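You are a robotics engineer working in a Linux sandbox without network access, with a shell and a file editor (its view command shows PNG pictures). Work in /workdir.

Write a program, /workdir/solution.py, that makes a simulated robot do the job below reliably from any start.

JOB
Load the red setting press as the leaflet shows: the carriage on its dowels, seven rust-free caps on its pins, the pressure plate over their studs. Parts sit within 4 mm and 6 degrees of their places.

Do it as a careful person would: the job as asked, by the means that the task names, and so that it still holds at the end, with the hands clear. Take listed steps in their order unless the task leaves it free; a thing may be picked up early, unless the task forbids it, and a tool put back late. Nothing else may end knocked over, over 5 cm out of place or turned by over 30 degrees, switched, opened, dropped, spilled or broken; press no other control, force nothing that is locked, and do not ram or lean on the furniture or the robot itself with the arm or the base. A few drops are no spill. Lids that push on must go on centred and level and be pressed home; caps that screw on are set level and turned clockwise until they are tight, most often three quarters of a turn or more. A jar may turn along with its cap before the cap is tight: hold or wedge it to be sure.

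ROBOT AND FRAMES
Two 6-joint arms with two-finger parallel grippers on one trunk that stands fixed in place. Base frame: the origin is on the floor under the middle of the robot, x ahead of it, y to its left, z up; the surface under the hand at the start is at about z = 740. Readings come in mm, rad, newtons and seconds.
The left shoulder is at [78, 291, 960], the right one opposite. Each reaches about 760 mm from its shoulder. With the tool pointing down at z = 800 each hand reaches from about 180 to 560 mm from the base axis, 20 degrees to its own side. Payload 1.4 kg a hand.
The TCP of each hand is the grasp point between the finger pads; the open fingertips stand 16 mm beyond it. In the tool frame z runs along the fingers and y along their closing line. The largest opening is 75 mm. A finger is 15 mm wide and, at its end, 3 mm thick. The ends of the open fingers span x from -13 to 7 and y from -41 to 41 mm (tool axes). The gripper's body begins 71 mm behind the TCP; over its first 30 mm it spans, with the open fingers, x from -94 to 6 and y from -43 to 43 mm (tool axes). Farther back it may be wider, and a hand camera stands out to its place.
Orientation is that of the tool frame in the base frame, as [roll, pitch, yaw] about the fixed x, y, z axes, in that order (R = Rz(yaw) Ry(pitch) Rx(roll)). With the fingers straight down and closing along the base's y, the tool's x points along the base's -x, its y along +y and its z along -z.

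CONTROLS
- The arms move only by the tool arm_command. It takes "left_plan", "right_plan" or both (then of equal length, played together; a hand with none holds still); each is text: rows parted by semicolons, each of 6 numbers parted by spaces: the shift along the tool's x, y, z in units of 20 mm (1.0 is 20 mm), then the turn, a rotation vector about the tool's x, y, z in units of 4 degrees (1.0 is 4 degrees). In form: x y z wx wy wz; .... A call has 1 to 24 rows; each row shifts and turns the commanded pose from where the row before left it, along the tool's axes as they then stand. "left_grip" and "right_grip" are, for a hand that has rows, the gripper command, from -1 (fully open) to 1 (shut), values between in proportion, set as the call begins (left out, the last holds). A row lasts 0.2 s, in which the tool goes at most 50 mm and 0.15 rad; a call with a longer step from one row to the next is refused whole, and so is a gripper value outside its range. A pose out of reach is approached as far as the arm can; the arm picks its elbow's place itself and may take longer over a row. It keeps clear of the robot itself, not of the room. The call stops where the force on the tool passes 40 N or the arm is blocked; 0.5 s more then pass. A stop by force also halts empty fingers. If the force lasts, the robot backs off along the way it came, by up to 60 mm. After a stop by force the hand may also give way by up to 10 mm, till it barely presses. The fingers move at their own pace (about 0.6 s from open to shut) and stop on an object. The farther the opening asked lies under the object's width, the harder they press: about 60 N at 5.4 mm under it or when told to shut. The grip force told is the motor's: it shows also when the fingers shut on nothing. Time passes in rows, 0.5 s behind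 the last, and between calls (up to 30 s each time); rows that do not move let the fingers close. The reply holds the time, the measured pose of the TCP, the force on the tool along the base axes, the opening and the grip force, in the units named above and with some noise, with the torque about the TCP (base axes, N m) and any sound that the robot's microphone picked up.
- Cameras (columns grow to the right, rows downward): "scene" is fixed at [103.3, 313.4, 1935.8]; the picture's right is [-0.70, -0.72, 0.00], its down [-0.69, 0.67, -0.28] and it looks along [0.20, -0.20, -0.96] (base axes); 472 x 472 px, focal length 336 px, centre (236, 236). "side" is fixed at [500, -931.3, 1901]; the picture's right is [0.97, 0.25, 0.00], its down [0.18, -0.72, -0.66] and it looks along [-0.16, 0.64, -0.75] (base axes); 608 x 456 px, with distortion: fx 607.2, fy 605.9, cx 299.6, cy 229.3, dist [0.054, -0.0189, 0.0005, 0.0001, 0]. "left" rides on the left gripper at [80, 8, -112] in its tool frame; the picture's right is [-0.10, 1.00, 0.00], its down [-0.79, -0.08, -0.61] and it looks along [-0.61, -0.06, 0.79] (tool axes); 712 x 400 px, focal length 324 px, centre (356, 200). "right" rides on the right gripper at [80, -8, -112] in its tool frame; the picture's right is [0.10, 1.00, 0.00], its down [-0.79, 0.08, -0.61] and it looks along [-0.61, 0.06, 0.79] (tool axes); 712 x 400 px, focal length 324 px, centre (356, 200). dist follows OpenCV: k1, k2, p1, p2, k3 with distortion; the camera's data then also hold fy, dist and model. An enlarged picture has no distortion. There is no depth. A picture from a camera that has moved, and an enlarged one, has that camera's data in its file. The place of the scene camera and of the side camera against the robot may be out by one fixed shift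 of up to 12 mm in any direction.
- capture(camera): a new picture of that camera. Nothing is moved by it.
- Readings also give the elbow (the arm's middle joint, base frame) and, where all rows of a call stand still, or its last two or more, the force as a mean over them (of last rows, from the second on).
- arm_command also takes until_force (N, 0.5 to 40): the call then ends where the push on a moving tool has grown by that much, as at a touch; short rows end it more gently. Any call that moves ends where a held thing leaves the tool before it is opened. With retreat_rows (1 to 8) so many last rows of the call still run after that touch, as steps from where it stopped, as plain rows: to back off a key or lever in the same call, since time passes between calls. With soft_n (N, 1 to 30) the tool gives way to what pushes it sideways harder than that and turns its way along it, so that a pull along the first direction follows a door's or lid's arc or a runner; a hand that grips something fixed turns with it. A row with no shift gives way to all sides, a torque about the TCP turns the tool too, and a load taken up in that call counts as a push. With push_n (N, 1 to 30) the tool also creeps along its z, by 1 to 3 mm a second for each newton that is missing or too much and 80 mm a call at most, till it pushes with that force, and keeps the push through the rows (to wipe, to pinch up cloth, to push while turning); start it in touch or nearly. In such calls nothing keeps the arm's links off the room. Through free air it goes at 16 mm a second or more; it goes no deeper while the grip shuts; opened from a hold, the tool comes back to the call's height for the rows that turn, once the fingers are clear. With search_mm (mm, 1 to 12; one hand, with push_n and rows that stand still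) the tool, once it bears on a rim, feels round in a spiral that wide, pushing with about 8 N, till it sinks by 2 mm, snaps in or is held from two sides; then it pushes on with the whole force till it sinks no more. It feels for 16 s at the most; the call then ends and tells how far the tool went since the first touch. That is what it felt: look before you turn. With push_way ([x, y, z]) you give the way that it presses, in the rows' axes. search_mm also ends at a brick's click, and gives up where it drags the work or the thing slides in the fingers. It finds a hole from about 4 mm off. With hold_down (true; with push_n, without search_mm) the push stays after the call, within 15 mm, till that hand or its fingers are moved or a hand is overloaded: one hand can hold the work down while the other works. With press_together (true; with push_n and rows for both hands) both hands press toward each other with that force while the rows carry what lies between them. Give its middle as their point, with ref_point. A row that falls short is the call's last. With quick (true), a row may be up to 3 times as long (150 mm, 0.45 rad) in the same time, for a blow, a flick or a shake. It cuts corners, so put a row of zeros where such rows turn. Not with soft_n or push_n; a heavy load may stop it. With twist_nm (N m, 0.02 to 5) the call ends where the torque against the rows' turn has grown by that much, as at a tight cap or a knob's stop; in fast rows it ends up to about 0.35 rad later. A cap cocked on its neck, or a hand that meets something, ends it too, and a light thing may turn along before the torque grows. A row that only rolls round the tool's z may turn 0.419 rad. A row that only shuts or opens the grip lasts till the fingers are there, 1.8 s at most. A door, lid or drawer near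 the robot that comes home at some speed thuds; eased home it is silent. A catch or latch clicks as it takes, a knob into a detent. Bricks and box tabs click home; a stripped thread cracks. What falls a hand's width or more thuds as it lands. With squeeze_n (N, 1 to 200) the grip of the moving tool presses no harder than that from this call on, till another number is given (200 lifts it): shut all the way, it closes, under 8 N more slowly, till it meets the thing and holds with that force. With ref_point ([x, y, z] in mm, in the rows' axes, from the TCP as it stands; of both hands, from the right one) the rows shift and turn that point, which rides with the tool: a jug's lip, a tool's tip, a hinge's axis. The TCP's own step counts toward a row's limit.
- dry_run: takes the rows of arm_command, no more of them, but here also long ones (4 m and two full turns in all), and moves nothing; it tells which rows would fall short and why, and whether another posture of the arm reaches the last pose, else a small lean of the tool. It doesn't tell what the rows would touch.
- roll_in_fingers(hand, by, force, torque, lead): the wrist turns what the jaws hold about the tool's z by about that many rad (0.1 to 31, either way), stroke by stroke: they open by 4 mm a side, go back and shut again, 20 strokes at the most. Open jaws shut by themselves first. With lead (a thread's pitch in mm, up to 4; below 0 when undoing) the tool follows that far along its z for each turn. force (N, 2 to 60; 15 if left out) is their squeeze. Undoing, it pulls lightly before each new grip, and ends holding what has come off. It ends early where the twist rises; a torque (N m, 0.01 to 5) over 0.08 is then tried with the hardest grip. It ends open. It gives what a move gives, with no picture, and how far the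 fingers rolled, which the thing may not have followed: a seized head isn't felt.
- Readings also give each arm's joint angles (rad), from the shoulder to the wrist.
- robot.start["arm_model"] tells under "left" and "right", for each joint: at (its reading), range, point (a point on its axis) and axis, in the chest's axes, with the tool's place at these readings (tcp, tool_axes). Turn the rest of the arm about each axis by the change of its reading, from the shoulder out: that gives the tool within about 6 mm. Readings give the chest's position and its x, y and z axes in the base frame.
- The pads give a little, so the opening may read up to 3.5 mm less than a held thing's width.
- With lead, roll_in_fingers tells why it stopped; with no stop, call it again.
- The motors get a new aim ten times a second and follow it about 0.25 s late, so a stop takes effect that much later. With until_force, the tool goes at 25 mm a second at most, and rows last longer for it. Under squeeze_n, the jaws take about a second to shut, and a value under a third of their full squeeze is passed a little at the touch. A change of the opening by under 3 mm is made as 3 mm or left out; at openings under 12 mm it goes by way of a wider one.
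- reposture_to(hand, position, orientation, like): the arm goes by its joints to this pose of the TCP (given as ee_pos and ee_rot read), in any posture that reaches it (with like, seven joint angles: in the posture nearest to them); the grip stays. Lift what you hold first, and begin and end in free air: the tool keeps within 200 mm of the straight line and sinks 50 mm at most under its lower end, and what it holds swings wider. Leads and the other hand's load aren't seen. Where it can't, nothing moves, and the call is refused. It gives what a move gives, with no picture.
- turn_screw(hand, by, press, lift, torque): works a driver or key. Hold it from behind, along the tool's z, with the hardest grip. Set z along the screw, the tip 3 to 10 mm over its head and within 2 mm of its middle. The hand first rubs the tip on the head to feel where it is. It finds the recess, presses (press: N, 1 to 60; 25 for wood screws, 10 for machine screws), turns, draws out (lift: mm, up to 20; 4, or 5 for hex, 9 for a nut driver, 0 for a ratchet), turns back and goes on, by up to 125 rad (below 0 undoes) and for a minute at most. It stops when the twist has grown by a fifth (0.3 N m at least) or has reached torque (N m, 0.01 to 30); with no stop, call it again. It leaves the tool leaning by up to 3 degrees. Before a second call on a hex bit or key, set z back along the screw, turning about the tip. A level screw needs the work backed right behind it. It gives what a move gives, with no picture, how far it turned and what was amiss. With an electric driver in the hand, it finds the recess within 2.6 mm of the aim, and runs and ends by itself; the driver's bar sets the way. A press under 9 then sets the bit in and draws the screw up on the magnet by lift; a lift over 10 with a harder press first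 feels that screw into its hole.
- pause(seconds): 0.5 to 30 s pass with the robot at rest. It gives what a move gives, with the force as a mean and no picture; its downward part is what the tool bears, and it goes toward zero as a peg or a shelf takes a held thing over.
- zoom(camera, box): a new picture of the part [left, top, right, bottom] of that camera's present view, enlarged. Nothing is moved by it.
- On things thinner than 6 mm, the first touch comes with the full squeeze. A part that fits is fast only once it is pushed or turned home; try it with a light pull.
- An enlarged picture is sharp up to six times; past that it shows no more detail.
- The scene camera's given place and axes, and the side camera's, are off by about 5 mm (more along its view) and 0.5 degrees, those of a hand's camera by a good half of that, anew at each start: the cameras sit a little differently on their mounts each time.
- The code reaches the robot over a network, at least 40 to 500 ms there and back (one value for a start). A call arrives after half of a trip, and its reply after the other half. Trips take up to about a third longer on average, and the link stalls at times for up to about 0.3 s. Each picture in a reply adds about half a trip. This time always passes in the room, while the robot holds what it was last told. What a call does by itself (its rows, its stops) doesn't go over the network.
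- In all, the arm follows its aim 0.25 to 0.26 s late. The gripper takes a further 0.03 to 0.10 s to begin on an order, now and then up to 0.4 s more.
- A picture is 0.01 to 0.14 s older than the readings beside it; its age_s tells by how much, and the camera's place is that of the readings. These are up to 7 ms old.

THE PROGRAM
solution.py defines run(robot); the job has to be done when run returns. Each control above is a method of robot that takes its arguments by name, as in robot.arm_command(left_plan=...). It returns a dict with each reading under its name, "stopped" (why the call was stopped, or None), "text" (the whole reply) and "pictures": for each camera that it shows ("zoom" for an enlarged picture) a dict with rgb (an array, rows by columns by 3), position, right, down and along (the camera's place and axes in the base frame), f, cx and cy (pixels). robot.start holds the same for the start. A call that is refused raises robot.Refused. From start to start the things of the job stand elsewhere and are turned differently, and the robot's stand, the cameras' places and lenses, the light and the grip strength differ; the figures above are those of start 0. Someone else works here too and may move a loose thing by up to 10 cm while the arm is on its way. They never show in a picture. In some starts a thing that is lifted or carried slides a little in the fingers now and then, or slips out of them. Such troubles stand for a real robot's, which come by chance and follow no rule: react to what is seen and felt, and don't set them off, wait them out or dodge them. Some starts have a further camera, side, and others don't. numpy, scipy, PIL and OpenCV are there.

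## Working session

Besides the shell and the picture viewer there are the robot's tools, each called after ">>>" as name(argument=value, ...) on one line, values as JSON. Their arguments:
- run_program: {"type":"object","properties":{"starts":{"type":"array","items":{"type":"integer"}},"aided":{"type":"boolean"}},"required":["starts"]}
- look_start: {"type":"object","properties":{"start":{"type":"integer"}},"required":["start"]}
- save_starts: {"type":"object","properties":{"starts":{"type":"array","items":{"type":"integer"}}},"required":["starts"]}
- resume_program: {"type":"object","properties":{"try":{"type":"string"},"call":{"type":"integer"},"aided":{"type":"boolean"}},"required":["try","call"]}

Start 0 reads:
clock: 0.0
left_ee_pos: [297.5, 151.1, 987.4]
left_ee_rot: [-3.138, -0.002, 3.14]
left_force: [0.0, -0.6, -0.2]
left_torque: [0.01, 0.01, 0.01]
left_finger_gap: 74.9
left_grasp_force: 0.1
left_joint angles: [0.485, 0.176, 0.0, 1.604, 1.361, 1.567, 0.482]
left_elbow: [118.8, 269.1, 1220.1]
right_ee_pos: [258.9, -89.9, 1021.7]
right_ee_rot: [3.141, 0.003, -3.138]
right_force: [-0.2, 0.5, -0.3]
right_torque: [0.01, -0.03, 0.0]
right_finger_gap: 74.9
right_grasp_force: 0.1
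right_joint angles: [0.714, 0.199, 0.0, 1.44, 1.501, 1.573, 0.712]
right_elbow: [115.0, -253.1, 1219.1]
chest position: [0.1, 0.1, 960.1]
chest axes: [[1.0, 0.0004, 0.0], [-0.0004, 1.0, 0.0], [0.0, 0.0, 1.0]]
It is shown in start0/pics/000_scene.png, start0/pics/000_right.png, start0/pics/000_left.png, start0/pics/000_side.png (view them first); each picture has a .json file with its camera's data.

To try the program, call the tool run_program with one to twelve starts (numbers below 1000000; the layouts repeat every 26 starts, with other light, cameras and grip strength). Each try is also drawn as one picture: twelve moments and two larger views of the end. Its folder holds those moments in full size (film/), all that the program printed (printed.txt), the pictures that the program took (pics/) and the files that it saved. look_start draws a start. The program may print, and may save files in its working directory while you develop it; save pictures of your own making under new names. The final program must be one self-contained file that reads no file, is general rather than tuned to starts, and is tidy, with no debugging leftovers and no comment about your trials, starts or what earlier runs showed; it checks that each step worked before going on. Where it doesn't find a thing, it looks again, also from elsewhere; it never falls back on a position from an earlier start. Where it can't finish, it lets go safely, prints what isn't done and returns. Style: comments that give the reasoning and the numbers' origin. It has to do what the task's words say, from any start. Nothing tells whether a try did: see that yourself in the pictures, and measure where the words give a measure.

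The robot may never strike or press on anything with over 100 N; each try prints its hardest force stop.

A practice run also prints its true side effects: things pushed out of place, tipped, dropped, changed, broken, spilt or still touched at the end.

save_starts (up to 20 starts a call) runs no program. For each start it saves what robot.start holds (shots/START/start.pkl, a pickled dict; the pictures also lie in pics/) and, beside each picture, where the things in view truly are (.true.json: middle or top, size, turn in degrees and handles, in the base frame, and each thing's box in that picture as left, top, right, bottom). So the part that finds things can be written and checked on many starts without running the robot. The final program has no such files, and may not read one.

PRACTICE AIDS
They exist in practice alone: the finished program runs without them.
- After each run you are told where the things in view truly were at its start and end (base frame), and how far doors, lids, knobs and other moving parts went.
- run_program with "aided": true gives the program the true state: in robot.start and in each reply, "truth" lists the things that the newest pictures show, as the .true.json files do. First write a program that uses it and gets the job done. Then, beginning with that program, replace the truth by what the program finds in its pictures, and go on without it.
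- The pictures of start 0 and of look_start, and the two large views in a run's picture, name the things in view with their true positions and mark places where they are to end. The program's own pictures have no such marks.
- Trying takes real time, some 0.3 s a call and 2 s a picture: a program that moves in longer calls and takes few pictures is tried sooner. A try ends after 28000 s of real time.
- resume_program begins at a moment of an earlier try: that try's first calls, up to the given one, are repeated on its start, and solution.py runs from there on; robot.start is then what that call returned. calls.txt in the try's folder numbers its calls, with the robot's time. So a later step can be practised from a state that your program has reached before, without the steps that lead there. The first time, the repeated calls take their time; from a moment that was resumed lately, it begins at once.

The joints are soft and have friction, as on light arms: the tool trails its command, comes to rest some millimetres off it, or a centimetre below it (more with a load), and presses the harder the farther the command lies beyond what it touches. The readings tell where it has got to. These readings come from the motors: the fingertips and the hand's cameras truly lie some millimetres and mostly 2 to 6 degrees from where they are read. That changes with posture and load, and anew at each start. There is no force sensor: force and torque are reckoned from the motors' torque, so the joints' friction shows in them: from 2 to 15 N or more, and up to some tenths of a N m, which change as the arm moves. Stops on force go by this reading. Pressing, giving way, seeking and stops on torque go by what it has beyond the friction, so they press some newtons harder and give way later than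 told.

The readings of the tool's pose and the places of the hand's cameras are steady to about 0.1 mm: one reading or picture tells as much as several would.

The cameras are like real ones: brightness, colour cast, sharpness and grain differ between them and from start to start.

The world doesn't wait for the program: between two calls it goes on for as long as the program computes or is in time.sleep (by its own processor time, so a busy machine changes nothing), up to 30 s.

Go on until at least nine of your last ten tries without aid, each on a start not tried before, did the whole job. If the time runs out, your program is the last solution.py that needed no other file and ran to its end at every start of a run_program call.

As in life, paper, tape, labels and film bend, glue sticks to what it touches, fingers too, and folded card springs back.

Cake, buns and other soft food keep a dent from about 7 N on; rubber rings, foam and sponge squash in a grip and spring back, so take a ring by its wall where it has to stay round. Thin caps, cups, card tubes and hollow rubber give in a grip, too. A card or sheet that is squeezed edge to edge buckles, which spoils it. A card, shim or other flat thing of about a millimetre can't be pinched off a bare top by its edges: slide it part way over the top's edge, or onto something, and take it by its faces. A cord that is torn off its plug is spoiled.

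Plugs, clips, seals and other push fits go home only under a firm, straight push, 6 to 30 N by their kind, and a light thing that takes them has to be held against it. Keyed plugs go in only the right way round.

```bash
cd /workdir; ls -laR . | head -60; cat start0/pics/*.json; nproc; free -g; python3 -V
```

```text
.:
total 16
drwxr-xr-x  4 agent agent 4096 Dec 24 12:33 .
drwxr-xr-x 22 root  root  4096 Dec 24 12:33 ..
drwxr-xr-x  2 agent agent 4096 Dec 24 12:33 pics
drwxr-xr-x  3 agent agent 4096 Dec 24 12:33 start0

./pics:
total 8
drwxr-xr-x 2 agent agent 4096 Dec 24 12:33 .
drwxr-xr-x 4 agent agent 4096 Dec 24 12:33 ..

./start0:
total 12
drwxr-xr-x 3 agent agent 4096 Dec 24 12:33 .
drwxr-xr-x 4 agent agent 4096 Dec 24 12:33 ..
drwxr-xr-x 2 agent agent 4096 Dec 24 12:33 pics

./start0/pics:
total 1556
drwxr-xr-x 2 agent agent   4096 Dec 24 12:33 .
drwxr-xr-x 3 agent agent   4096 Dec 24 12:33 ..
-rw-r--r-- 1 agent agent    194 Jan  1  1970 000_left.json
-rw-r--r-- 1 agent agent 360669 Jan  1  1970 000_left.png
-rw-r--r-- 1 agent agent    195 Jan  1  1970 000_right.json
-rw-r--r-- 1 agent agent 400335 Jan  1  1970 000_right.png
-rw-r--r-- 1 agent agent    196 Jan  1  1970 000_scene.json
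-rw-r--r-- 1 agent agent 389503 Jan  1  1970 000_scene.png
-rw-r--r-- 1 agent agent    272 Jan  1  1970 000_side.json
-rw-r--r-- 1 agent agent 406194 Jan  1  1970 000_side.png
{"position": [217.8, 159.4, 1099.3], "right": [0.1, 0.995, -0.0044], "down": [0.7875, -0.0763, 0.6116], "along": [0.6082, -0.0646, -0.7912], "f": 323.9, "cx": 356.0, "cy": 200.0, "age_s": 0.042}{"position": [177.8, -98.9, 1132.3], "right": [-0.0999, 0.995, -0.0009], "down": [0.7845, 0.0793, 0.6149], "along": [0.612, 0.0607, -0.7885], "f": 323.9, "cx": 356.0, "cy": 200.0, "age_s": 0.046}{"position": [103.3, 313.4, 1935.8], "right": [-0.6961, -0.718, 0.0], "down": [-0.6888, 0.6679, -0.2819], "along": [0.2024, -0.1962, -0.9595], "f": 336.3, "cx": 236.0, "cy": 236.0, "age_s": 0.052}{"position": [500.0, -931.3, 1901.0], "right": [0.9689, 0.2473, 0.0], "down": [0.1849, -0.7245, -0.664], "along": [-0.1642, 0.6434, -0.7477], "f": 607.2, "cx": 299.6, "cy": 229.3, "fy": 605.9, "dist": [0.054, -0.0189, 0.0005, 0.0001, 0], "model": "radial", "age_s": 0.046}2
               total        used        free      shared  buff/cache   available
Mem:               3           0           3           0           0           3
Swap:              0           0           0
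Python 3.13.15
```

View /workdir/start0/pics/000_scene.png

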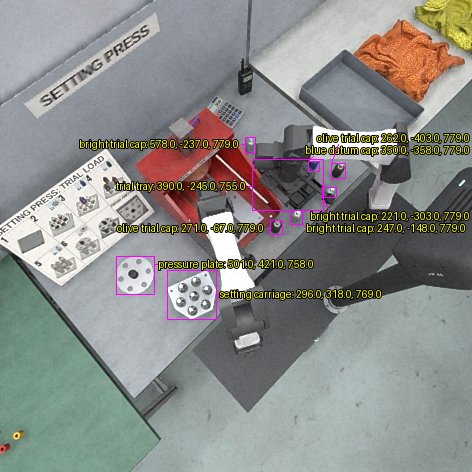

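View /workdir/start0/pics/000_right.png

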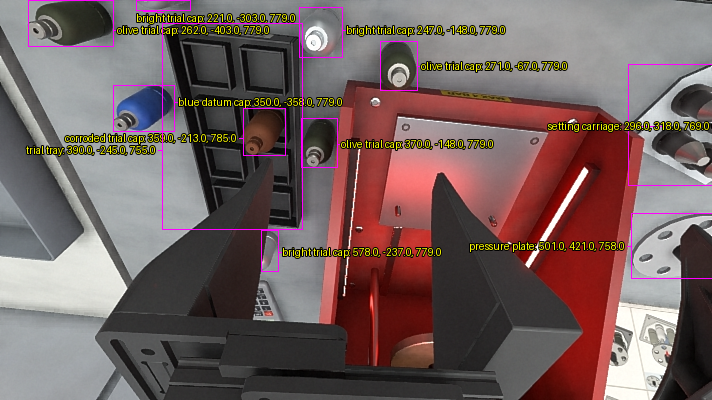

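View /workdir/start0/pics/000_left.png

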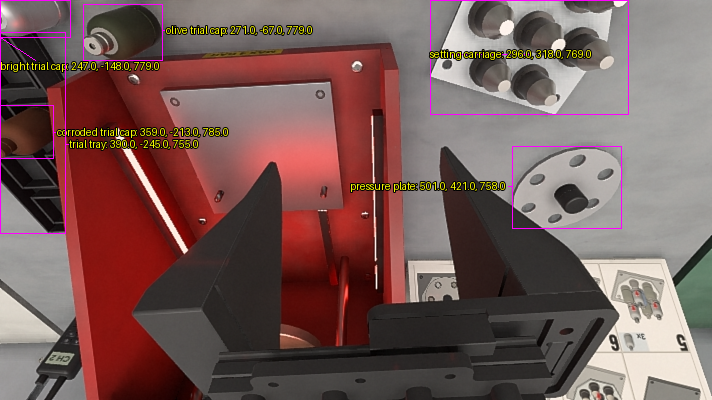

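View /workdir/start0/pics/000_side.png

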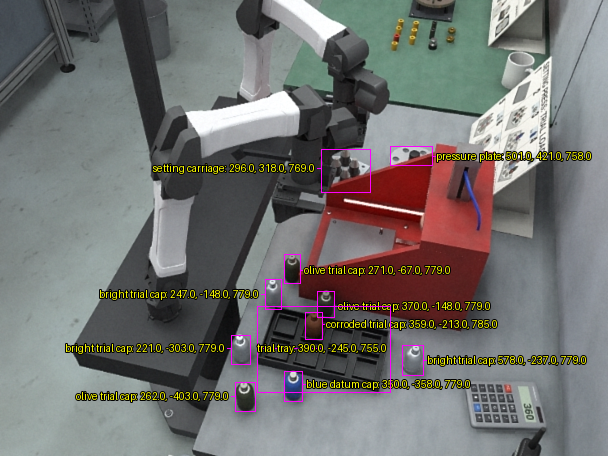

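>>> save_starts(starts=[0,1,2,3,4,5,6,7,8,9,10,11,12])

```text
shots/0: start.pkl, pics/000_scene.true.json, pics/000_right.true.json, pics/000_left.true.json, pics/000_side.true.json
shots/1: start.pkl, pics/000_scene.true.json, pics/000_right.true.json, pics/000_left.true.json, pics/000_side.true.json
shots/2: start.pkl, pics/000_scene.true.json, pics/000_right.true.json, pics/000_left.true.json, pics/000_side.true.json
shots/3: start.pkl, pics/000_scene.true.json, pics/000_right.true.json, pics/000_left.true.json, pics/000_side.true.json
shots/4: start.pkl, pics/000_scene.true.json, pics/000_right.true.json, pics/000_left.true.json, pics/000_side.true.json
shots/5: start.pkl, pics/000_scene.true.json, pics/000_right.true.json, pics/000_left.true.json, pics/000_side.true.json
shots/6: start.pkl, pics/000_scene.true.json, pics/000_right.true.json, pics/000_left.true.json, pics/000_side.true.json
shots/7: start.pkl, pics/000_scene.true.json, pics/000_right.true.json, pics/000_left.true.json, pics/000_side.true.json
shots/8: start.pkl, pics/000_scene.true.json, pics/000_right.true.json, pics/000_left.true.json, pics/000_side.true.json
shots/9: start.pkl, pics/000_scene.true.json, pics/000_right.true.json, pics/000_left.true.json, pics/000_side.true.json
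shots/10: start.pkl, pics/000_scene.true.json, pics/000_right.true.json, pics/000_left.true.json, pics/000_side.true.json
shots/11: start.pkl, pics/000_scene.true.json, pics/000_right.true.json, pics/000_left.true.json, pics/000_side.true.json
shots/12: start.pkl, pics/000_scene.true.json, pics/000_right.true.json, pics/000_left.true.json, pics/000_side.true.json
```

```bash
cd /workdir; ls -R shots | head -40; cat shots/0/pics/*scene*.true.json
```

```text
shots:
0
1
10
11
12
2
3
4
5
6
7
8
9

shots/0:
pics
start.pkl

shots/0/pics:
000_left.json
000_left.png
000_left.true.json
000_right.json
000_right.png
000_right.true.json
000_scene.json
000_scene.png
000_scene.true.json
000_side.json
000_side.png
000_side.true.json

shots/1:
pics
start.pkl

shots/1/pics:
000_left.json
000_left.png
{"time_s": 0.0, "things": [{"name": "setting carriage", "centre": [296.0, 318.0, 769.0], "size": [156.0, 136.0, 59.0], "yaw": -109.0, "tilt": 0, "foot_top_z": [740.0, 799.0], "box": [167, 270, 216, 319]}, {"name": "blue datum cap", "centre": [350.0, -358.0, 779.0], "size": [37.0, 36.0, 78.0], "yaw": -175.0, "tilt": 0, "foot_top_z": [740.0, 818.0], "box": [308, 161, 319, 171]}, {"name": "olive trial cap", "centre": [370.0, -148.0, 779.0], "size": [37.0, 36.0, 78.0], "yaw": 73.0, "tilt": 0, "foot_top_z": [740.0, 818.0]}, {"name": "bright trial cap", "centre": [221.0, -303.0, 779.0], "size": [37.0, 36.0, 78.0], "yaw": 175.0, "tilt": 0, "foot_top_z": [740.0, 818.0], "box": [322, 187, 336, 197]}, {"name": "olive trial cap", "centre": [271.0, -67.0, 779.0], "size": [37.0, 36.0, 78.0], "yaw": 29.0, "tilt": 0, "foot_top_z": [740.0, 818.0], "box": [270, 220, 282, 234]}, {"name": "bright trial cap", "centre": [578.0, -237.0, 779.0], "size": [37.0, 36.0, 78.0], "yaw": 65.0, "tilt": 0, "foot_top_z": [740.0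, 818.0], "box": [245, 137, 255, 153]}, {"name": "olive trial cap", "centre": [262.0, -403.0, 779.0], "size": [37.0, 36.0, 78.0], "yaw": -65.0, "tilt": 0, "foot_top_z": [740.0, 818.0], "box": [331, 163, 345, 178]}, {"name": "bright trial cap", "centre": [247.0, -148.0, 779.0], "size": [37.0, 36.0, 78.0], "yaw": -43.0, "tilt": 0, "foot_top_z": [740.0, 818.0], "box": [290, 210, 302, 224]}, {"name": "pressure plate", "centre": [501.0, 421.0, 758.0], "size": [136.0, 136.0, 36.0], "yaw": 63.0, "tilt": 0, "foot_top_z": [740.0, 776.0], "box": [116, 256, 154, 294]}, {"name": "corroded trial cap", "centre": [359.0, -213.0, 785.0], "size": [37.0, 36.0, 78.0], "yaw": -90.0, "tilt": 0, "foot_top_z": [746.0, 824.0]}, {"name": "trial tray", "centre": [390.0, -245.0, 755.0], "size": [136.0, 262.0, 30.0], "yaw": -90.0, "tilt": 0, "foot_top_z": [740.0, 770.0], "box": [252, 159, 323, 210]}]}
```

>>> save_starts(starts=[13,14,15,16,17,18,19,20,21,22,23,24,25])

```text
shots/13: start.pkl, pics/000_scene.true.json, pics/000_right.true.json, pics/000_left.true.json, pics/000_side.true.json
shots/14: start.pkl, pics/000_scene.true.json, pics/000_right.true.json, pics/000_left.true.json, pics/000_side.true.json
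shots/15: start.pkl, pics/000_scene.true.json, pics/000_right.true.json, pics/000_left.true.json, pics/000_side.true.json
shots/16: start.pkl, pics/000_scene.true.json, pics/000_right.true.json, pics/000_left.true.json, pics/000_side.true.json
shots/17: start.pkl, pics/000_scene.true.json, pics/000_right.true.json, pics/000_left.true.json, pics/000_side.true.json
shots/18: start.pkl, pics/000_scene.true.json, pics/000_right.true.json, pics/000_left.true.json, pics/000_side.true.json
shots/19: start.pkl, pics/000_scene.true.json, pics/000_right.true.json, pics/000_left.true.json, pics/000_side.true.json
shots/20: start.pkl, pics/000_scene.true.json, pics/000_right.true.json, pics/000_left.true.json, pics/000_side.true.json
shots/21: start.pkl, pics/000_scene.true.json, pics/000_right.true.json, pics/000_left.true.json, pics/000_side.true.json
shots/22: start.pkl, pics/000_scene.true.json, pics/000_right.true.json, pics/000_left.true.json, pics/000_side.true.json
shots/23: start.pkl, pics/000_scene.true.json, pics/000_right.true.json, pics/000_left.true.json, pics/000_side.true.json
shots/24: start.pkl, pics/000_scene.true.json, pics/000_right.true.json, pics/000_left.true.json, pics/000_side.true.json
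shots/25: start.pkl, pics/000_scene.true.json, pics/000_right.true.json, pics/000_left.true.json, pics/000_side.true.json
```

```bash
cd /workdir; cat > show.py <<'E'
import pickle,json,glob,numpy as np
s=pickle.load(open('shots/0/start.pkl','rb'))
for k,v in s.items():
    if k=='pictures':
        for c,p in v.items(): print(c,{a:(b.shape if hasattr(b,'shape') and a=='rgb' else b) for a,b in p.items()})
    else: print(k,repr(v))
E
python3 show.py
cat > solution.py <<'E'
import numpy as np
from PIL import Image
def run(robot):
    r=robot.zoom(camera='scene',box=[0,140,160,300])
    print(r['text'])
    r=robot.zoom(camera='scene',box=[0,180,80,260])
    r=robot.zoom(camera='scene',box=[70,160,150,240])
    r=robot.zoom(camera='scene',box=[40,210,120,290])
    r=robot.zoom(camera='scene',box=[140,250,230,340])
    r=robot.zoom(camera='left',box=[130,50,380,260])
    r=robot.zoom(camera='side',box=[290,130,500,330])
    print({k:(v.shape if hasattr(v,'shape') else v) for k,v in r['pictures']['zoom'].items()})
E
```

```text
stopped None
text 'clock: 0.0\nleft_ee_pos: [297.5, 151.1, 987.4]\nleft_ee_rot: [-3.138, -0.002, 3.14]\nleft_force: [0.0, -0.6, -0.2]\nleft_torque: [0.01, 0.01, 0.01]\nleft_finger_gap: 74.9\nleft_grasp_force: 0.1\nleft_joint angles: [0.485, 0.176, 0.0, 1.604, 1.361, 1.567, 0.482]\nleft_elbow: [118.8, 269.1, 1220.1]\nright_ee_pos: [258.9, -89.9, 1021.7]\nright_ee_rot: [3.141, 0.003, -3.138]\nright_force: [-0.2, 0.5, -0.3]\nright_torque: [0.01, -0.03, 0.0]\nright_finger_gap: 74.9\nright_grasp_force: 0.1\nright_joint angles: [0.714, 0.199, 0.0, 1.44, 1.501, 1.573, 0.712]\nright_elbow: [115.0, -253.1, 1219.1]\nchest position: [0.1, 0.1, 960.1]\nchest axes: [[1.0, 0.0004, 0.0], [-0.0004, 1.0, 0.0], [0.0, 0.0, 1.0]]'
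clock 0.0
left_ee_pos [297.5, 151.1, 987.4]
left_ee_rot [-3.138, -0.002, 3.14]
left_force [0.0, -0.6, -0.2]
left_torque [0.01, 0.01, 0.01]
left_finger_gap 74.9
left_grasp_force 0.1
left_joint angles [0.485, 0.176, 0.0, 1.604, 1.361, 1.567, 0.482]
left_elbow [118.8, 269.1, 1220.1]
right_ee_pos [258.9, -89.9, 1021.7]
right_ee_rot [3.141, 0.003, -3.138]
right_force [-0.2, 0.5, -0.3]
right_torque [0.01, -0.03, 0.0]
right_finger_gap 74.9
right_grasp_force 0.1
right_joint angles [0.714, 0.199, 0.0, 1.44, 1.501, 1.573, 0.712]
right_elbow [115.0, -253.1, 1219.1]
chest position [0.1, 0.1, 960.1]
chest axes [[1.0, 0.0004, 0.0], [-0.0004, 1.0, 0.0], [0.0, 0.0, 1.0]]
scene {'position': array([ 103.3,  313.4, 1935.8]), 'right': array([-0.6961, -0.718 ,  0.    ]), 'down': array([-0.6888,  0.6679, -0.2819]), 'along': array([ 0.2024, -0.1962, -0.9595]), 'f': 336.3, 'cx': 236.0, 'cy': 236.0, 'age_s': 0.052, 'rgb': (472, 472, 3)}
right {'position': array([ 177.8,  -98.9, 1132.3]), 'right': array([-9.99e-02,  9.95e-01, -9.00e-04]), 'down': array([0.7845, 0.0793, 0.6149]), 'along': array([ 0.612 ,  0.0607, -0.7885]), 'f': 323.9, 'cx': 356.0, 'cy': 200.0, 'age_s': 0.046, 'rgb': (400, 712, 3)}
left {'position': array([ 217.8,  159.4, 1099.3]), 'right': array([ 0.1   ,  0.995 , -0.0044]), 'down': array([ 0.7875, -0.0763,  0.6116]), 'along': array([ 0.6082, -0.0646, -0.7912]), 'f': 323.9, 'cx': 356.0, 'cy': 200.0, 'age_s': 0.042, 'rgb': (400, 712, 3)}
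side {'position': array([ 500. , -931.3, 1901. ]), 'right': array([0.9689, 0.2473, 0.    ]), 'down': array([ 0.1849, -0.7245, -0.664 ]), 'along': array([-0.1642,  0.6434, -0.7477]), 'f': 607.2, 'cx': 299.6, 'cy': 229.3, 'fy': 605.9, 'dist': array([ 0.054 , -0.0189,  0.0005,  0.0001,  0.    ]), 'model': 'radial', 'age_s': 0.046, 'rgb': (456, 608, 3)}
arm_model {'left': {'at': [0.4852, 0.17698, 0.0, 1.60308, 1.36188, 1.56661, 0.48258], 'range': [[-2.58309, 3.01942], [-1.53589, 2.05949], [0.0, 0.0], [0.03491, 3.05433], [-1.53589, 1.53589], [0.03491, 3.10669], [-2.05949, 2.05949]], 'point': [[60.0, 300.0, -40.9], [77.7, 290.7, 0.0], [77.7, 290.7, 0.0], [118.8, 269.0, 259.9], [341.8, 151.4, 267.6], [376.8, 133.0, 193.6], [341.7, 151.3, 158.3]], 'axis': [[0.0, 0.0, -1.0], [0.4663, 0.8846, 0.0], [0.0, 0.0, 0.0], [0.4663, 0.8846, 0.0], [0.4663, 0.8846, 0.0], [0.8846, -0.4663, -0.0004], [0.0023, 0.0035, 1.0]], 'slides': [False, False, False, False, False, False, False], 'tcp': [297.4, 151.0, 27.4], 'tool_axes': [[-1.0, 0.0026, 0.0023], [0.0026, 1.0, -0.0035], [-0.0023, -0.0035, -1.0]]}, 'right': {'at': [0.71436, 0.19862, 0.0, 1.43937, 1.50133, 1.57254, 0.71192], 'range': [[-2.58309, 3.01942], [-1.53589, 2.05949], [0.0, 0.0], [0.03491, 3.05433], [-1.53589, 1.53589], [0.03491, 3.10669], [-2.05949, 2.05949]], 'point': [[60.0, -300.0, -40.9], [75.1, -286.9, 0.0], [75.1, -286.9, 0.0], [114.4, -252.8, 258.8], [302.2, -90.0, 302.2], [332.1, -64.0, 228.3], [302.4, -89.9, 192.9]], 'axis': [[0.0, 0.0, 1.0], [-0.6552, 0.7555, 0.0], [0.0, 0.0, 0.0], [-0.6552, 0.7555, 0.0], [-0.6552, 0.7555, 0.0], [-0.7555, -0.6552, -0.0022], [0.0028, 0.0001, -1.0]], 'slides': [False, False, False, False, False, False, False], 'tcp': [258.8, -90.0, 61.8], 'tool_axes': [[-1.0, -0.0025, -0.0028], [-0.0025, 1.0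, 0.0001], [0.0028, 0.0001, -1.0]]}}
```

>>> run_program(starts=[0], aided=true)

```text
start 0: the program ran to its end; ended at 3 s after 7 calls; force stops 0; side effects: none; picture: runs/003_start0/film.png
truly, at the start (base frame, mm): setting carriage middle [296.0, 318.0, 769.0], turned -109.0 degrees; blue datum cap middle [350.0, -358.0, 779.0], turned -175.0 degrees; olive trial cap middle [370.0, -148.0, 779.0], turned 73.0 degrees; bright trial cap middle [221.0, -303.0, 779.0], turned 175.0 degrees; olive trial cap middle [271.0, -67.0, 779.0], turned 29.0 degrees; bright trial cap middle [578.0, -237.0, 779.0], turned 65.0 degrees; olive trial cap middle [262.0, -403.0, 779.0], turned -65.0 degrees; bright trial cap middle [247.0, -148.0, 779.0], turned -43.0 degrees; pressure plate middle [501.0, 421.0, 758.0], turned 63.0 degrees; corroded trial cap middle [359.0, -213.0, 785.0], turned -90.0 degrees; trial tray middle [390.0, -245.0, 755.0], turned -90.0 degrees
truly, at the end (base frame, mm): setting carriage middle [296.0, 318.0, 769.0], turned -109.0 degrees; blue datum cap middle [350.0, -358.0, 779.0], turned -175.0 degrees; olive trial cap middle [370.0, -148.0, 779.0], turned 73.0 degrees; bright trial cap middle [221.0, -303.0, 779.0], turned 175.0 degrees; olive trial cap middle [271.0, -67.0, 779.0], turned 29.0 degrees; bright trial cap middle [578.0, -237.0, 779.0], turned 65.0 degrees; olive trial cap middle [262.0, -403.0, 779.0], turned -65.0 degrees; bright trial cap middle [247.0, -148.0, 779.0], turned -43.0 degrees; pressure plate middle [501.0, 421.0, 758.0], turned 63.0 degrees; corroded trial cap middle [359.0, -213.0, 785.0], turned -90.0 degrees; trial tray middle [390.0, -245.0, 755.0], turned -90.0 degrees
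2.95 times; it has an f, cx and cy of its own
{'position': (3,), 'right': (3,), 'down': (3,), 'along': (3,), 'f': 1378.6, 'cx': 88.6, 'cy': 225.5, 'age_s': 0.029, 'rgb': (454, 608, 3)}
```

```bash
cd /workdir; ls -R runs/003_start0; cat runs/003_start0/printed.txt runs/003_start0/calls.txt
```

```text
runs/003_start0:
calls.txt
film
film.png
pics
printed.txt
solution.py

runs/003_start0/film:
00_0s.png
01_0s.png
02_0s.png
03_0s.png
04_0s.png
05_0s.png
06_3s.png
07_3s.png
08_3s.png
09_3s.png
10_3s.png
11_3s.png

runs/003_start0/pics:
000_left.json
000_left.png
000_right.json
000_right.png
000_scene.json
000_scene.png
000_side.json
000_side.png
001_zoom.json
001_zoom.png
002_zoom.json
002_zoom.png
003_zoom.json
003_zoom.png
004_zoom.json
004_zoom.png
005_zoom.json
005_zoom.png
006_zoom.json
006_zoom.png
007_zoom.json
007_zoom.png
2.95 times; it has an f, cx and cy of its own
{'position': (3,), 'right': (3,), 'down': (3,), 'along': (3,), 'f': 1378.6, 'cx': 88.6, 'cy': 225.5, 'age_s': 0.029, 'rgb': (454, 608, 3)}
1 0.2 s zoom
2 0.6 s zoom
3 1.1 s zoom
4 1.6 s zoom
5 2.0 s zoom
6 2.5 s zoom
7 3.0 s zoom
```

View /workdir/runs/003_start0/film.png

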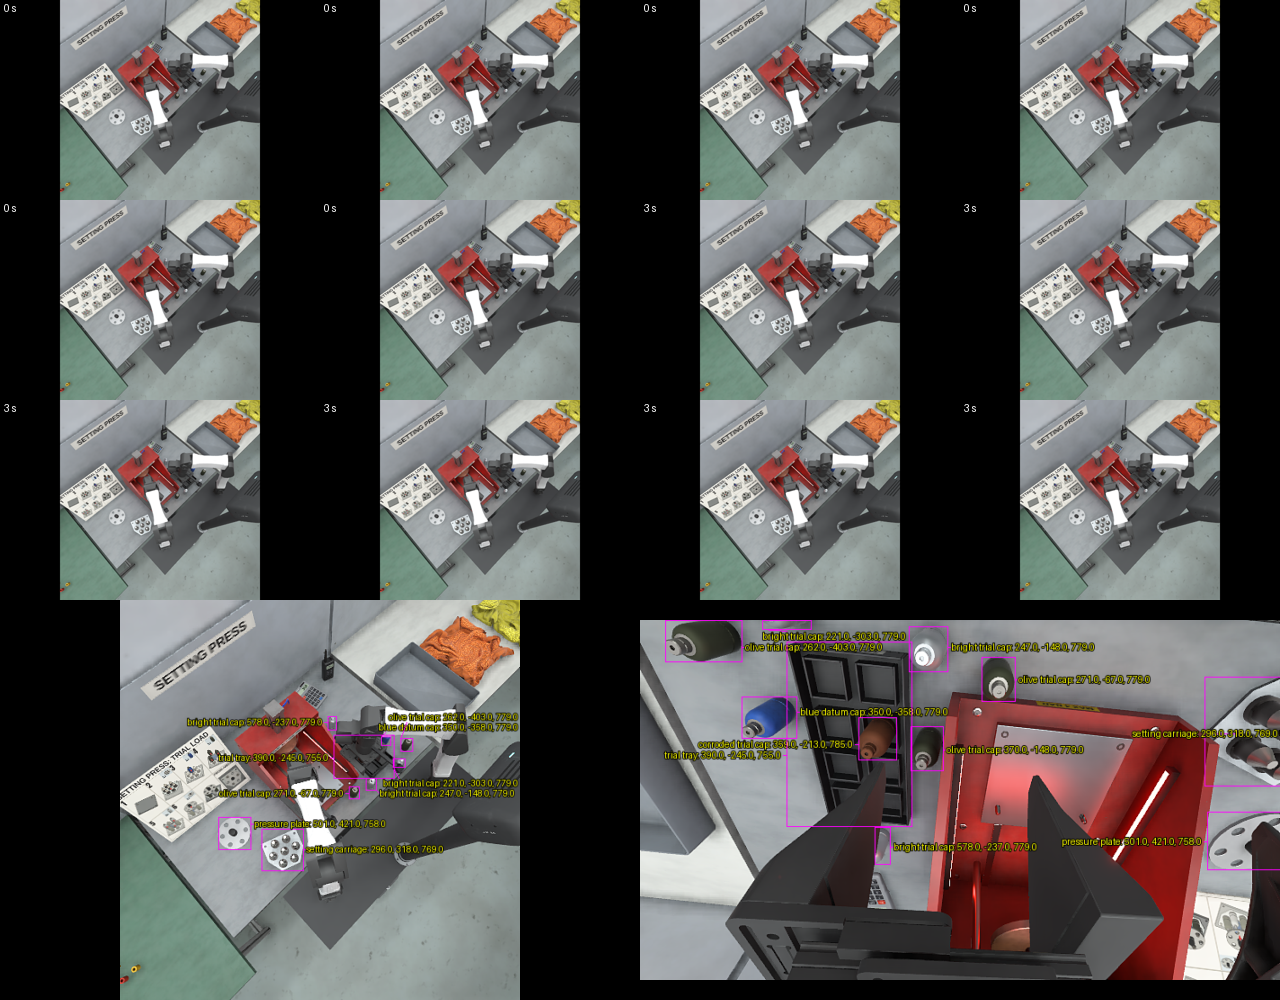

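View /workdir/runs/003_start0/pics/001_zoom.png

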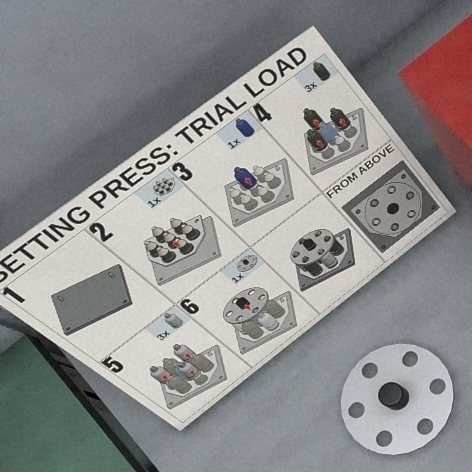

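```bash
cd /workdir; python3 -c "
from PIL import Image
ims=[Image.open(f'runs/003_start0/pics/00{i}_zoom.png') for i in range(2,8)]
print([i.size for i in ims])
W=Image.new('RGB',(472*3,472*2+20))
for k,i in enumerate(ims[:4]): W.paste(i,((k%2)*472,(k//2)*472))
W=W.crop((0,0,944,944));W.save('/tmp/a.png')
W=Image.new('RGB',(1200,600));W.paste(ims[4],(0,0));W.paste(ims[5],(ims[4].size[0],0));W.save('/tmp/b.png')
"
```

```text
[(472, 472), (472, 472), (472, 472), (472, 472), (712, 400), (608, 454)]
```

View /tmp/a.png

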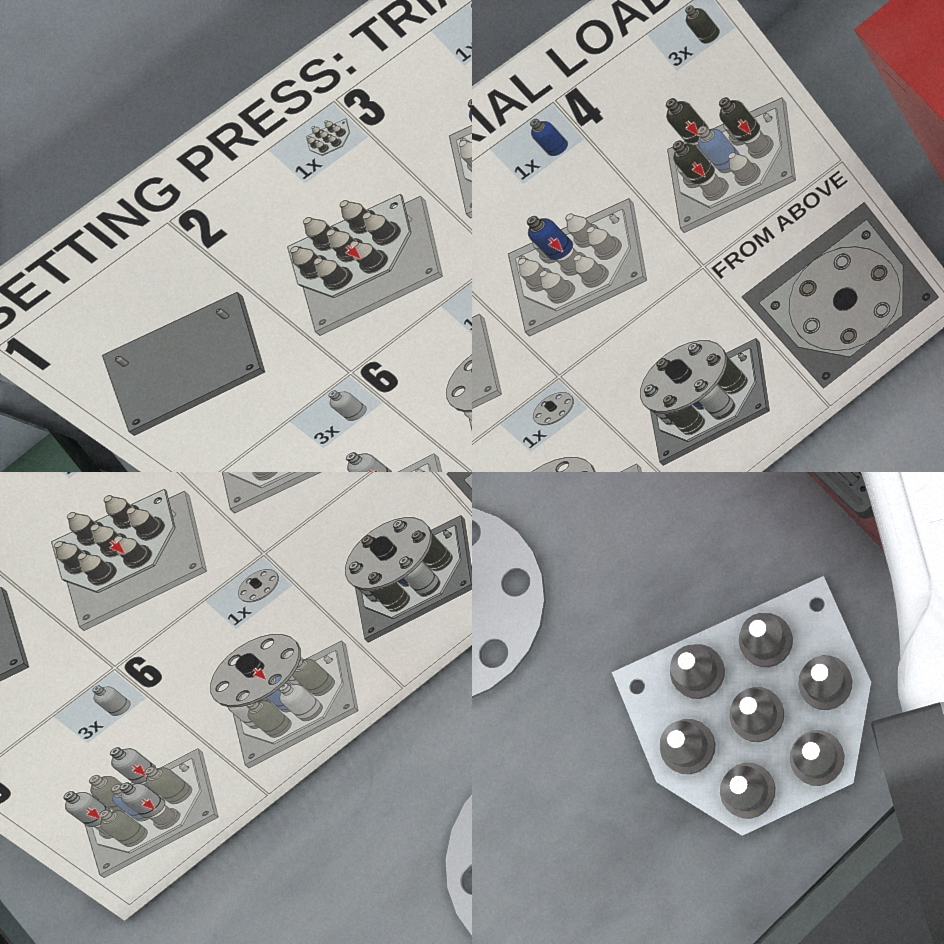

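View /tmp/b.png

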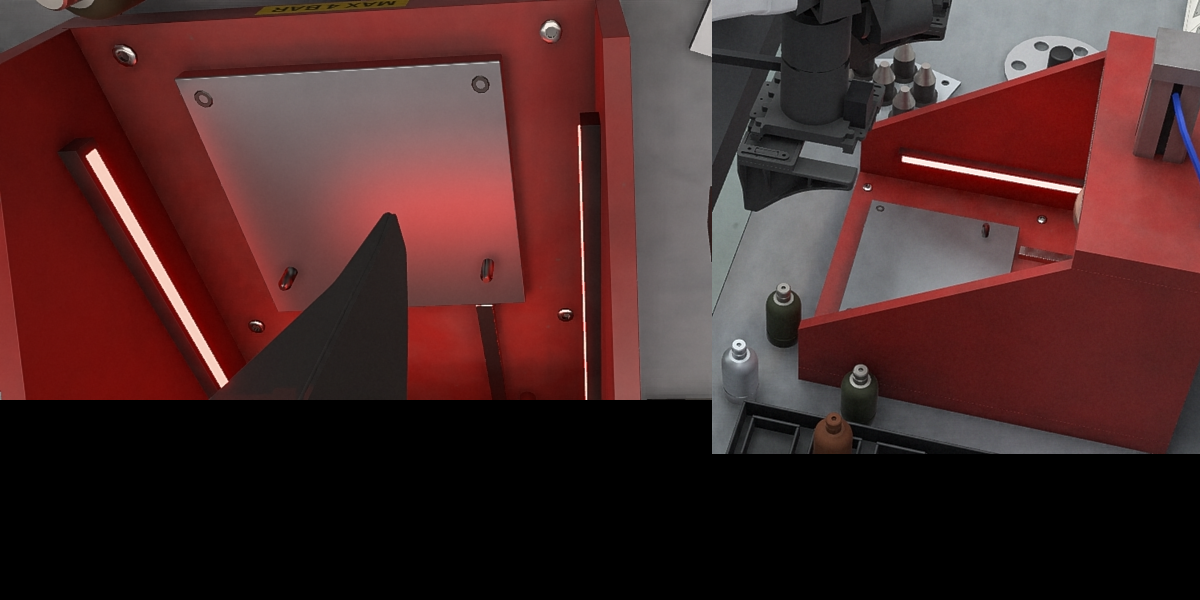

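```bash
cd /workdir; cat > /tmp/m.py <<'E'
from PIL import Image,ImageDraw
import pickle,json,glob
for part in range(3):
    W=Image.new('RGB',(472*3,472*3))
    for k in range(9):
        s=part*9+k
        if s>25: break
        d=pickle.load(open(f'shots/{s}/start.pkl','rb'))
        im=Image.fromarray(d['pictures']['scene']['rgb']);ImageDraw.Draw(im).text((3,3),str(s),fill='yellow')
        W.paste(im,((k%3)*472,(k//3)*472))
    W.save(f'/tmp/s{part}.png')
for s in range(26):
    d=pickle.load(open(f'shots/{s}/start.pkl','rb'))
    print(s,list(d['pictures']),d['pictures']['scene']['rgb'].shape,d['pictures']['scene']['position'],d['pictures']['scene']['f'],d['pictures']['left']['rgb'].shape,d['pictures']['left']['f'],d['left_ee_pos'],d['right_ee_pos'],d['chest position'], 'dist' in d['pictures']['scene'],'dist' in d['pictures']['left'])
    t=json.load(open(f'shots/{s}/pics/000_scene.true.json'))['things']
    print('   ',' | '.join(f"{x['name'][:7]} {x['centre'][0]:.0f},{x['centre'][1]:.0f},{x['foot_top_z'][0]:.0f}"+(f" y{x['yaw']:.0f}" if 'cap' not in x['name'] else '')+(f" T{x['tilt']}" if x['tilt'] else '') for x in t))
E
python3 /tmp/m.py
```

```text
0 ['scene', 'right', 'left', 'side'] (472, 472, 3) [ 103.3  313.4 1935.8] 336.3 (400, 712, 3) 323.9 [297.5, 151.1, 987.4] [258.9, -89.9, 1021.7] [0.1, 0.1, 960.1] False False
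    setting 296,318,740 y-109 | blue da 350,-358,740 | olive t 370,-148,740 | bright  221,-303,740 | olive t 271,-67,740 | bright  578,-237,740 | olive t 262,-403,740 | bright  247,-148,740 | pressur 501,421,740 y63 | corrode 359,-213,746 | trial t 390,-245,740 y-90
1 ['scene', 'right', 'left', 'side'] (472, 472, 3) [ 220.1  243.8 1977.4] 400.3 (400, 712, 3) 323.9 [309.1, 247.1, 1014.9] [300.0, -392.4, 985.1] [-0.0, -0.1, 960.2] False False
    setting 405,390,740 y173 | blue da 556,-56,740 | olive t 329,139,740 | bright  335,-176,740 | olive t 443,-56,740 | bright  499,-302,740 | olive t 662,-90,740 | bright  323,4,740 | pressur 588,446,740 y-77 | laundry 500,-595,740 y-90 | corrode 459,-114,746 | trial t 490,-146,740 y-90
2 ['scene', 'right', 'left', 'side'] (472, 472, 3) [ -45.3   13.5 1943.8] 436.2 (400, 712, 3) 323.9 [255.9, 95.2, 1025.2] [245.1, -479.9, 986.8] [0.0, 0.0, 960.1] False False
    setting 304,259,740 y-157 | blue da 501,-191,740 | olive t 261,-117,740 | bright  605,-293,740 | olive t 216,-215,740 | bright  253,-454,740 | olive t 457,-416,740 | bright  348,-192,740 | pressur 540,307,740 y125 | corrode 359,-263,746 | trial t 390,-295,740 y-90 | laundry 400,-745,740 y-90
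3 ['scene', 'right', 'left', 'side'] (472, 472, 3) [ -24.5  -13.1 2260.4] 585.3 (400, 712, 3) 323.9 [259.6, 84.6, 1014.4] [305.2, -136.0, 987.3] [-0.1, 0.0, 960.1] False False
    setting 360,410,740 y74 | blue da 650,-140,740 | olive t 309,-156,740 | bright  441,-145,740 | olive t 608,-293,740 | bright  278,-222,740 | olive t 430,-357,740 | bright  654,-207,740 | pressur 557,330,740 y-62 | corrode 408,-213,746 | trial t 440,-245,740 y-90
4 ['scene', 'right', 'left', 'side'] (472, 472, 3) [ -20.1  209.9 2015.6] 359.6 (400, 712, 3) 323.9 [279.0, 401.1, 987.0] [315.7, -347.9, 985.3] [0.1, 0.0, 959.8] False False
    setting 383,650,740 y109 | blue da 410,-29,746 | olive t 289,129,740 | bright  294,185,740 | olive t 659,64,740 | bright  314,-125,740 | olive t 631,-55,740 | bright  427,-158,740 | pressur 571,607,740 y-90 | laundry 450,-445,740 y-90 | corrode 408,36,746 | trial t 440,5,740 y-90
5 ['scene', 'right', 'left', 'side'] (472, 472, 3) [ -62.8  491.3 1982.6] 332.8 (400, 712, 3) 323.9 [312.8, 328.4, 986.9] [314.7, -347.6, 983.6] [-0.1, -0.1, 959.9] False False
    setting 296,558,740 y-11 | blue da 478,151,740 | olive t 279,419,740 | bright  235,211,740 | olive t 636,117,740 | bright  505,-67,740 | olive t 369,-111,740 | bright  602,45,740 | pressur 481,669,740 y-15 | laundry 400,-395,740 y-90 | corrode 358,87,746 | trial t 390,55,740 y-90
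6 ['scene', 'right', 'left', 'side'] (472, 472, 3) [ 100.   -32.3 2309.3] 536.6 (400, 712, 3) 323.9 [293.5, 410.3, 983.7] [333.8, -210.6, 987.2] [0.0, -0.1, 960.0] False False
    setting 473,319,740 y105 | blue da 397,-90,740 | olive t 381,-442,740 | bright  778,-354,740 | olive t 462,-443,740 | bright  384,23,740 | olive t 536,-414,740 | bright  753,-229,740 | pressur 719,239,740 y-99 | corrode 508,-263,746 | trial t 540,-295,740 y-90
7 ['scene', 'right', 'left', 'side'] (472, 472, 3) [ 361.6 -150.6 1996.6] 394.3 (400, 712, 3) 323.9 [272.9, -15.9, 987.5] [157.6, -544.3, 986.2] [-0.0, 0.0, 960.1] False False
    setting 573,23,740 y-88 | blue da 394,-543,740 | olive t 336,-614,740 | bright  253,-403,740 | olive t 104,-588,740 | bright  296,-225,740 | olive t 58,-513,740 | bright  404,-635,740 | pressur 692,-175,740 y-23 | corrode 208,-440,746 | trial t 208,-485,740 y-135 | calcula 453,-778,740 y-123
8 ['scene', 'right', 'left', 'side'] (472, 472, 3) [  93.9  205.6 1996.7] 368.2 (400, 712, 3) 323.9 [269.9, 289.0, 1019.7] [306.0, -377.9, 985.8] [-0.1, 0.1, 960.0] False False
    setting 361,502,740 y-67 | blue da 646,-207,740 | olive t 332,-261,740 | bright  536,-294,740 | olive t 329,146,740 | bright  291,-41,740 | olive t 284,24,740 | bright  279,-152,740 | pressur 578,381,740 y-111 | corrode 409,-113,746 | laundry 450,-595,740 y-90 | trial t 440,-145,740 y-90
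9 ['scene', 'right', 'left', 'side'] (472, 472, 3) [ 171.9 -200.1 1928.5] 443.6 (400, 712, 3) 323.9 [312.9, 117.1, 987.2] [268.5, -451.9, 987.2] [0.2, 0.2, 960.0] False False
    setting 325,250,740 y-20 | blue da 416,-196,740 | olive t 295,118,740 | bright  385,-421,740 | olive t 653,-282,740 | bright  678,-361,740 | olive t 294,-160,740 | bright  547,-195,740 | pressur 536,228,740 y-47 | corrode 409,-263,746 | trial t 440,-295,740 y-90 | laundry 450,-745,740 y-90
10 ['scene', 'right', 'left', 'side'] (472, 472, 3) [ 521.5  124.6 1954.8] 349.3 (400, 712, 3) 323.9 [305.6, 352.3, 987.2] [271.2, -27.5, 987.5] [-0.0, 0.1, 960.0] False False
    setting 319,540,740 y-82 | blue da 235,68,740 | olive t 387,54,740 | bright  265,213,740 | olive t 484,-208,740 | bright  406,-170,740 | olive t 328,-193,740 | bright  551,58,740 | pressur 500,530,740 y92 | corrode 359,-13,746 | trial t 390,-45,740 y-90
11 ['scene', 'right', 'left', 'side'] (472, 472, 3) [ 219.1 -101.9 1993. ] 425.1 (400, 712, 3) 323.9 [260.3, 82.9, 987.2] [302.5, -140.9, 987.1] [0.0, -0.1, 960.2] False False
    setting 381,331,740 y-96 | blue da 468,-210,740 | olive t 656,-300,740 | bright  376,-436,740 | olive t 266,-205,740 | bright  259,-53,740 | olive t 260,-140,740 | bright  604,-202,740 | pressur 567,326,740 y91 | corrode 403,-267,746 | trial t 434,-298,740 y-90
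12 ['scene', 'right', 'left', 'side'] (472, 472, 3) [  56.6  174.9 1975.8] 347.0 (400, 712, 3) 323.9 [330.8, 216.2, 987.0] [273.1, -444.2, 1008.5] [0.0, -0.0, 960.1] False False
    setting 414,392,740 y-4 | blue da 585,-325,740 | olive t 345,-55,740 | bright  522,-351,740 | olive t 467,-230,746 | bright  517,-89,740 | olive t 394,-315,740 | bright  713,-121,740 | pressur 610,357,740 y-74 | laundry 500,-645,740 y-90 | corrode 466,-167,746 | trial t 498,-198,740 y-89
13 ['scene', 'right', 'left', 'side'] (472, 472, 3) [ 190.    90.7 1979.7] 368.0 (400, 712, 3) 323.9 [308.7, 125.8, 987.4] [242.5, -480.7, 986.4] [0.3, -0.1, 959.9] False False
    setting 373,337,740 y-93 | blue da 679,-230,740 | olive t 271,-262,740 | bright  481,-418,740 | olive t 635,-422,740 | bright  452,-192,740 | olive t 292,-185,740 | bright  331,-25,740 | pressur 560,284,740 y123 | corrode 409,-263,746 | trial t 440,-295,740 y-90 | laundry 450,-745,740 y-90
14 ['scene', 'right', 'left', 'side'] (472, 472, 3) [ -56.1  -32.1 2268.2] 567.1 (400, 712, 3) 323.9 [305.9, 132.6, 987.3] [255.8, -469.7, 986.1] [-0.0, 0.0, 960.0] False False
    setting 413,333,740 y62 | blue da 747,-216,740 | olive t 464,-419,740 | bright  345,-145,740 | olive t 347,-9,740 | bright  539,-153,740 | olive t 426,-358,740 | bright  728,-153,740 | pressur 622,327,740 y-155 | corrode 459,-213,746 | laundry 500,-695,740 y-90 | trial t 490,-245,740 y-90
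15 ['scene', 'right', 'left', 'side'] (472, 472, 3) [  48.4  254.9 2302.6] 486.0 (400, 712, 3) 323.9 [313.1, 115.2, 987.3] [270.0, -453.6, 985.2] [0.1, -0.0, 960.0] False False
    setting 346,330,740 y-56 | blue da 297,-133,740 | olive t 270,-300,740 | bright  688,-249,740 | olive t 296,59,740 | bright  277,-43,740 | olive t 652,-322,740 | bright  529,-357,740 | pressur 554,332,740 y159 | corrode 408,-213,746 | trial t 440,-245,740 y-90 | laundry 450,-695,740 y-90
16 ['scene', 'right', 'left', 'side'] (472, 472, 3) [ 491.8   33.6 1985.4] 377.9 (400, 712, 3) 323.9 [298.0, 150.2, 987.1] [301.0, -146.5, 987.0] [-0.2, 0.0, 959.9] False False
    setting 409,284,740 y121 | blue da 717,-200,740 | olive t 353,-4,740 | bright  396,-276,746 | olive t 634,-152,740 | bright  377,-103,740 | olive t 443,-407,740 | bright  479,-347,740 | pressur 616,296,740 y2 | corrode 459,-213,746 | trial t 490,-245,740 y-90
17 ['scene', 'right', 'left', 'side'] (472, 472, 3) [ 432.1  -77.4 2005.5] 362.9 (400, 712, 3) 323.9 [272.6, -4.0, 987.3] [158.2, -540.0, 987.7] [0.0, 0.1, 960.0] False False
    setting 614,40,740 y41 | blue da 333,-663,740 | olive t 322,-122,740 | bright  223,-279,740 | olive t 462,-596,740 | bright  146,-515,740 | olive t 212,-593,740 | bright  60,-469,740 | pressur 737,-101,740 y124 | corrode 244,-404,746 | trial t 244,-449,740 y-135 | laundry -67,-774,740 y-135 | two-way 403,-856,740 y-150
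18 ['scene', 'right', 'left', 'side'] (472, 472, 3) [  66.9  162.3 1980.9] 356.2 (400, 712, 3) 323.9 [270.4, 288.1, 987.3] [314.9, -347.8, 984.3] [-0.1, -0.0, 959.8] False False
    setting 317,518,740 y66 | blue da 687,37,740 | olive t 338,53,740 | bright  225,-69,740 | olive t 523,54,740 | bright  257,-158,740 | olive t 257,160,740 | bright  228,59,740 | pressur 522,499,740 y22 | laundry 400,-495,740 y-90 | corrode 358,-13,746 | trial t 390,-45,740 y-90
19 ['scene', 'right', 'left', 'side'] (472, 472, 3) [ 662.8  -21.3 1930.5] 356.6 (400, 712, 3) 323.9 [266.0, 60.7, 1012.6] [299.8, -145.0, 1017.1] [-0.0, -0.1, 960.1] False False
    setting 373,290,740 y-73 | blue da 349,-414,740 | olive t 300,-63,740 | bright  296,-158,740 | olive t 628,-375,740 | bright  280,-381,740 | olive t 500,-421,740 | bright  656,-223,740 | pressur 549,259,740 y89 | corrode 408,-263,746 | trial t 440,-295,740 y-90
20 ['scene', 'right', 'left', 'side'] (472, 472, 3) [  42.8  208.7 1984.5] 368.1 (400, 712, 3) 323.9 [279.1, 280.0, 1030.8] [308.9, -368.6, 984.6] [0.1, -0.1, 960.0] False False
    setting 348,533,740 y53 | blue da 613,-209,740 | olive t 294,252,740 | bright  431,-204,740 | olive t 642,-37,740 | bright  295,110,740 | olive t 360,-254,740 | bright  690,-118,740 | pressur 567,501,740 y-48 | laundry 450,-545,740 y-90 | corrode 408,-63,746 | trial t 440,-95,740 y-90
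21 ['scene', 'right', 'left', 'side'] (472, 472, 3) [ 155.5  323.9 2010.3] 334.5 (400, 712, 3) 323.9 [313.3, 382.7, 1024.8] [400.0, -299.6, 884.2] [0.0, 0.1, 959.9] False False
    setting 325,556,740 y-6 | blue da 325,-135,740 | olive t 420,103,740 | bright  331,304,740 | olive t 299,239,740 | bright  623,19,740 | olive t 535,111,740 | bright  508,-130,740 | pressur 577,534,740 y-99 | laundry 450,-445,740 y-90 | trial t 440,5,740 y-90 | corrode 408,37,746
22 ['scene', 'right', 'left', 'side'] (472, 472, 3) [ 161.7  265.9 1955.4] 344.5 (400, 712, 3) 323.9 [307.3, 131.8, 987.0] [313.4, -115.5, 987.3] [-0.1, 0.0, 960.1] False False
    setting 321,349,740 y-73 | blue da 423,-332,740 | olive t 261,-162,740 | bright  230,-61,740 | olive t 321,-390,740 | bright  218,-314,740 | olive t 600,-217,740 | bright  273,7,740 | pressur 543,320,740 y-18 | corrode 369,-214,746 | trial t 402,-244,740 y-89
23 ['scene', 'right', 'left', 'side'] (472, 472, 3) [ 677.2   65.4 1945. ] 349.0 (400, 712, 3) 323.9 [281.4, 181.7, 1019.4] [286.4, -421.5, 985.1] [-0.1, 0.0, 959.8] False False
    setting 271,362,740 y121 | blue da 365,-355,740 | olive t 211,-345,740 | bright  278,-331,740 | olive t 231,-35,740 | bright  201,35,740 | olive t 520,-117,740 | bright  564,-185,740 | pressur 459,441,740 y4 | laundry 350,-645,740 y-90 | corrode 309,-163,746 | trial t 340,-195,740 y-90
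24 ['scene', 'right', 'left', 'side'] (472, 472, 3) [ 263.2 -445.2 2278.4] 555.0 (400, 712, 3) 323.9 [265.9, 62.2, 1007.9] [241.0, -483.0, 985.9] [-0.0, 0.1, 959.8] False False
    setting 249,251,740 y-81 | blue da 558,-195,740 | olive t 231,-233,740 | bright  573,-320,740 | olive t 348,-416,740 | bright  228,-84,740 | olive t 251,-165,740 | bright  539,-453,740 | pressur 414,365,740 y-89 | corrode 359,-263,746 | trial t 390,-295,740 y-90 | laundry 400,-745,740 y-90
25 ['scene', 'right', 'left', 'side'] (472, 472, 3) [ 271.2  168.1 2016.7] 344.3 (400, 712, 3) 323.9 [314.5, 239.5, 1021.1] [294.2, -404.8, 984.8] [-0.1, -0.0, 960.3] False False
    setting 291,390,740 y-17 | blue da 577,-210,740 | olive t 331,-45,740 | bright  256,5,740 | olive t 419,-321,740 | bright  239,74,740 | olive t 524,-52,740 | bright  226,-147,740 | pressur 488,547,740 y166 | laundry 400,-595,740 y-90 | corrode 359,-113,746 | trial t 390,-145,740 y-90
```

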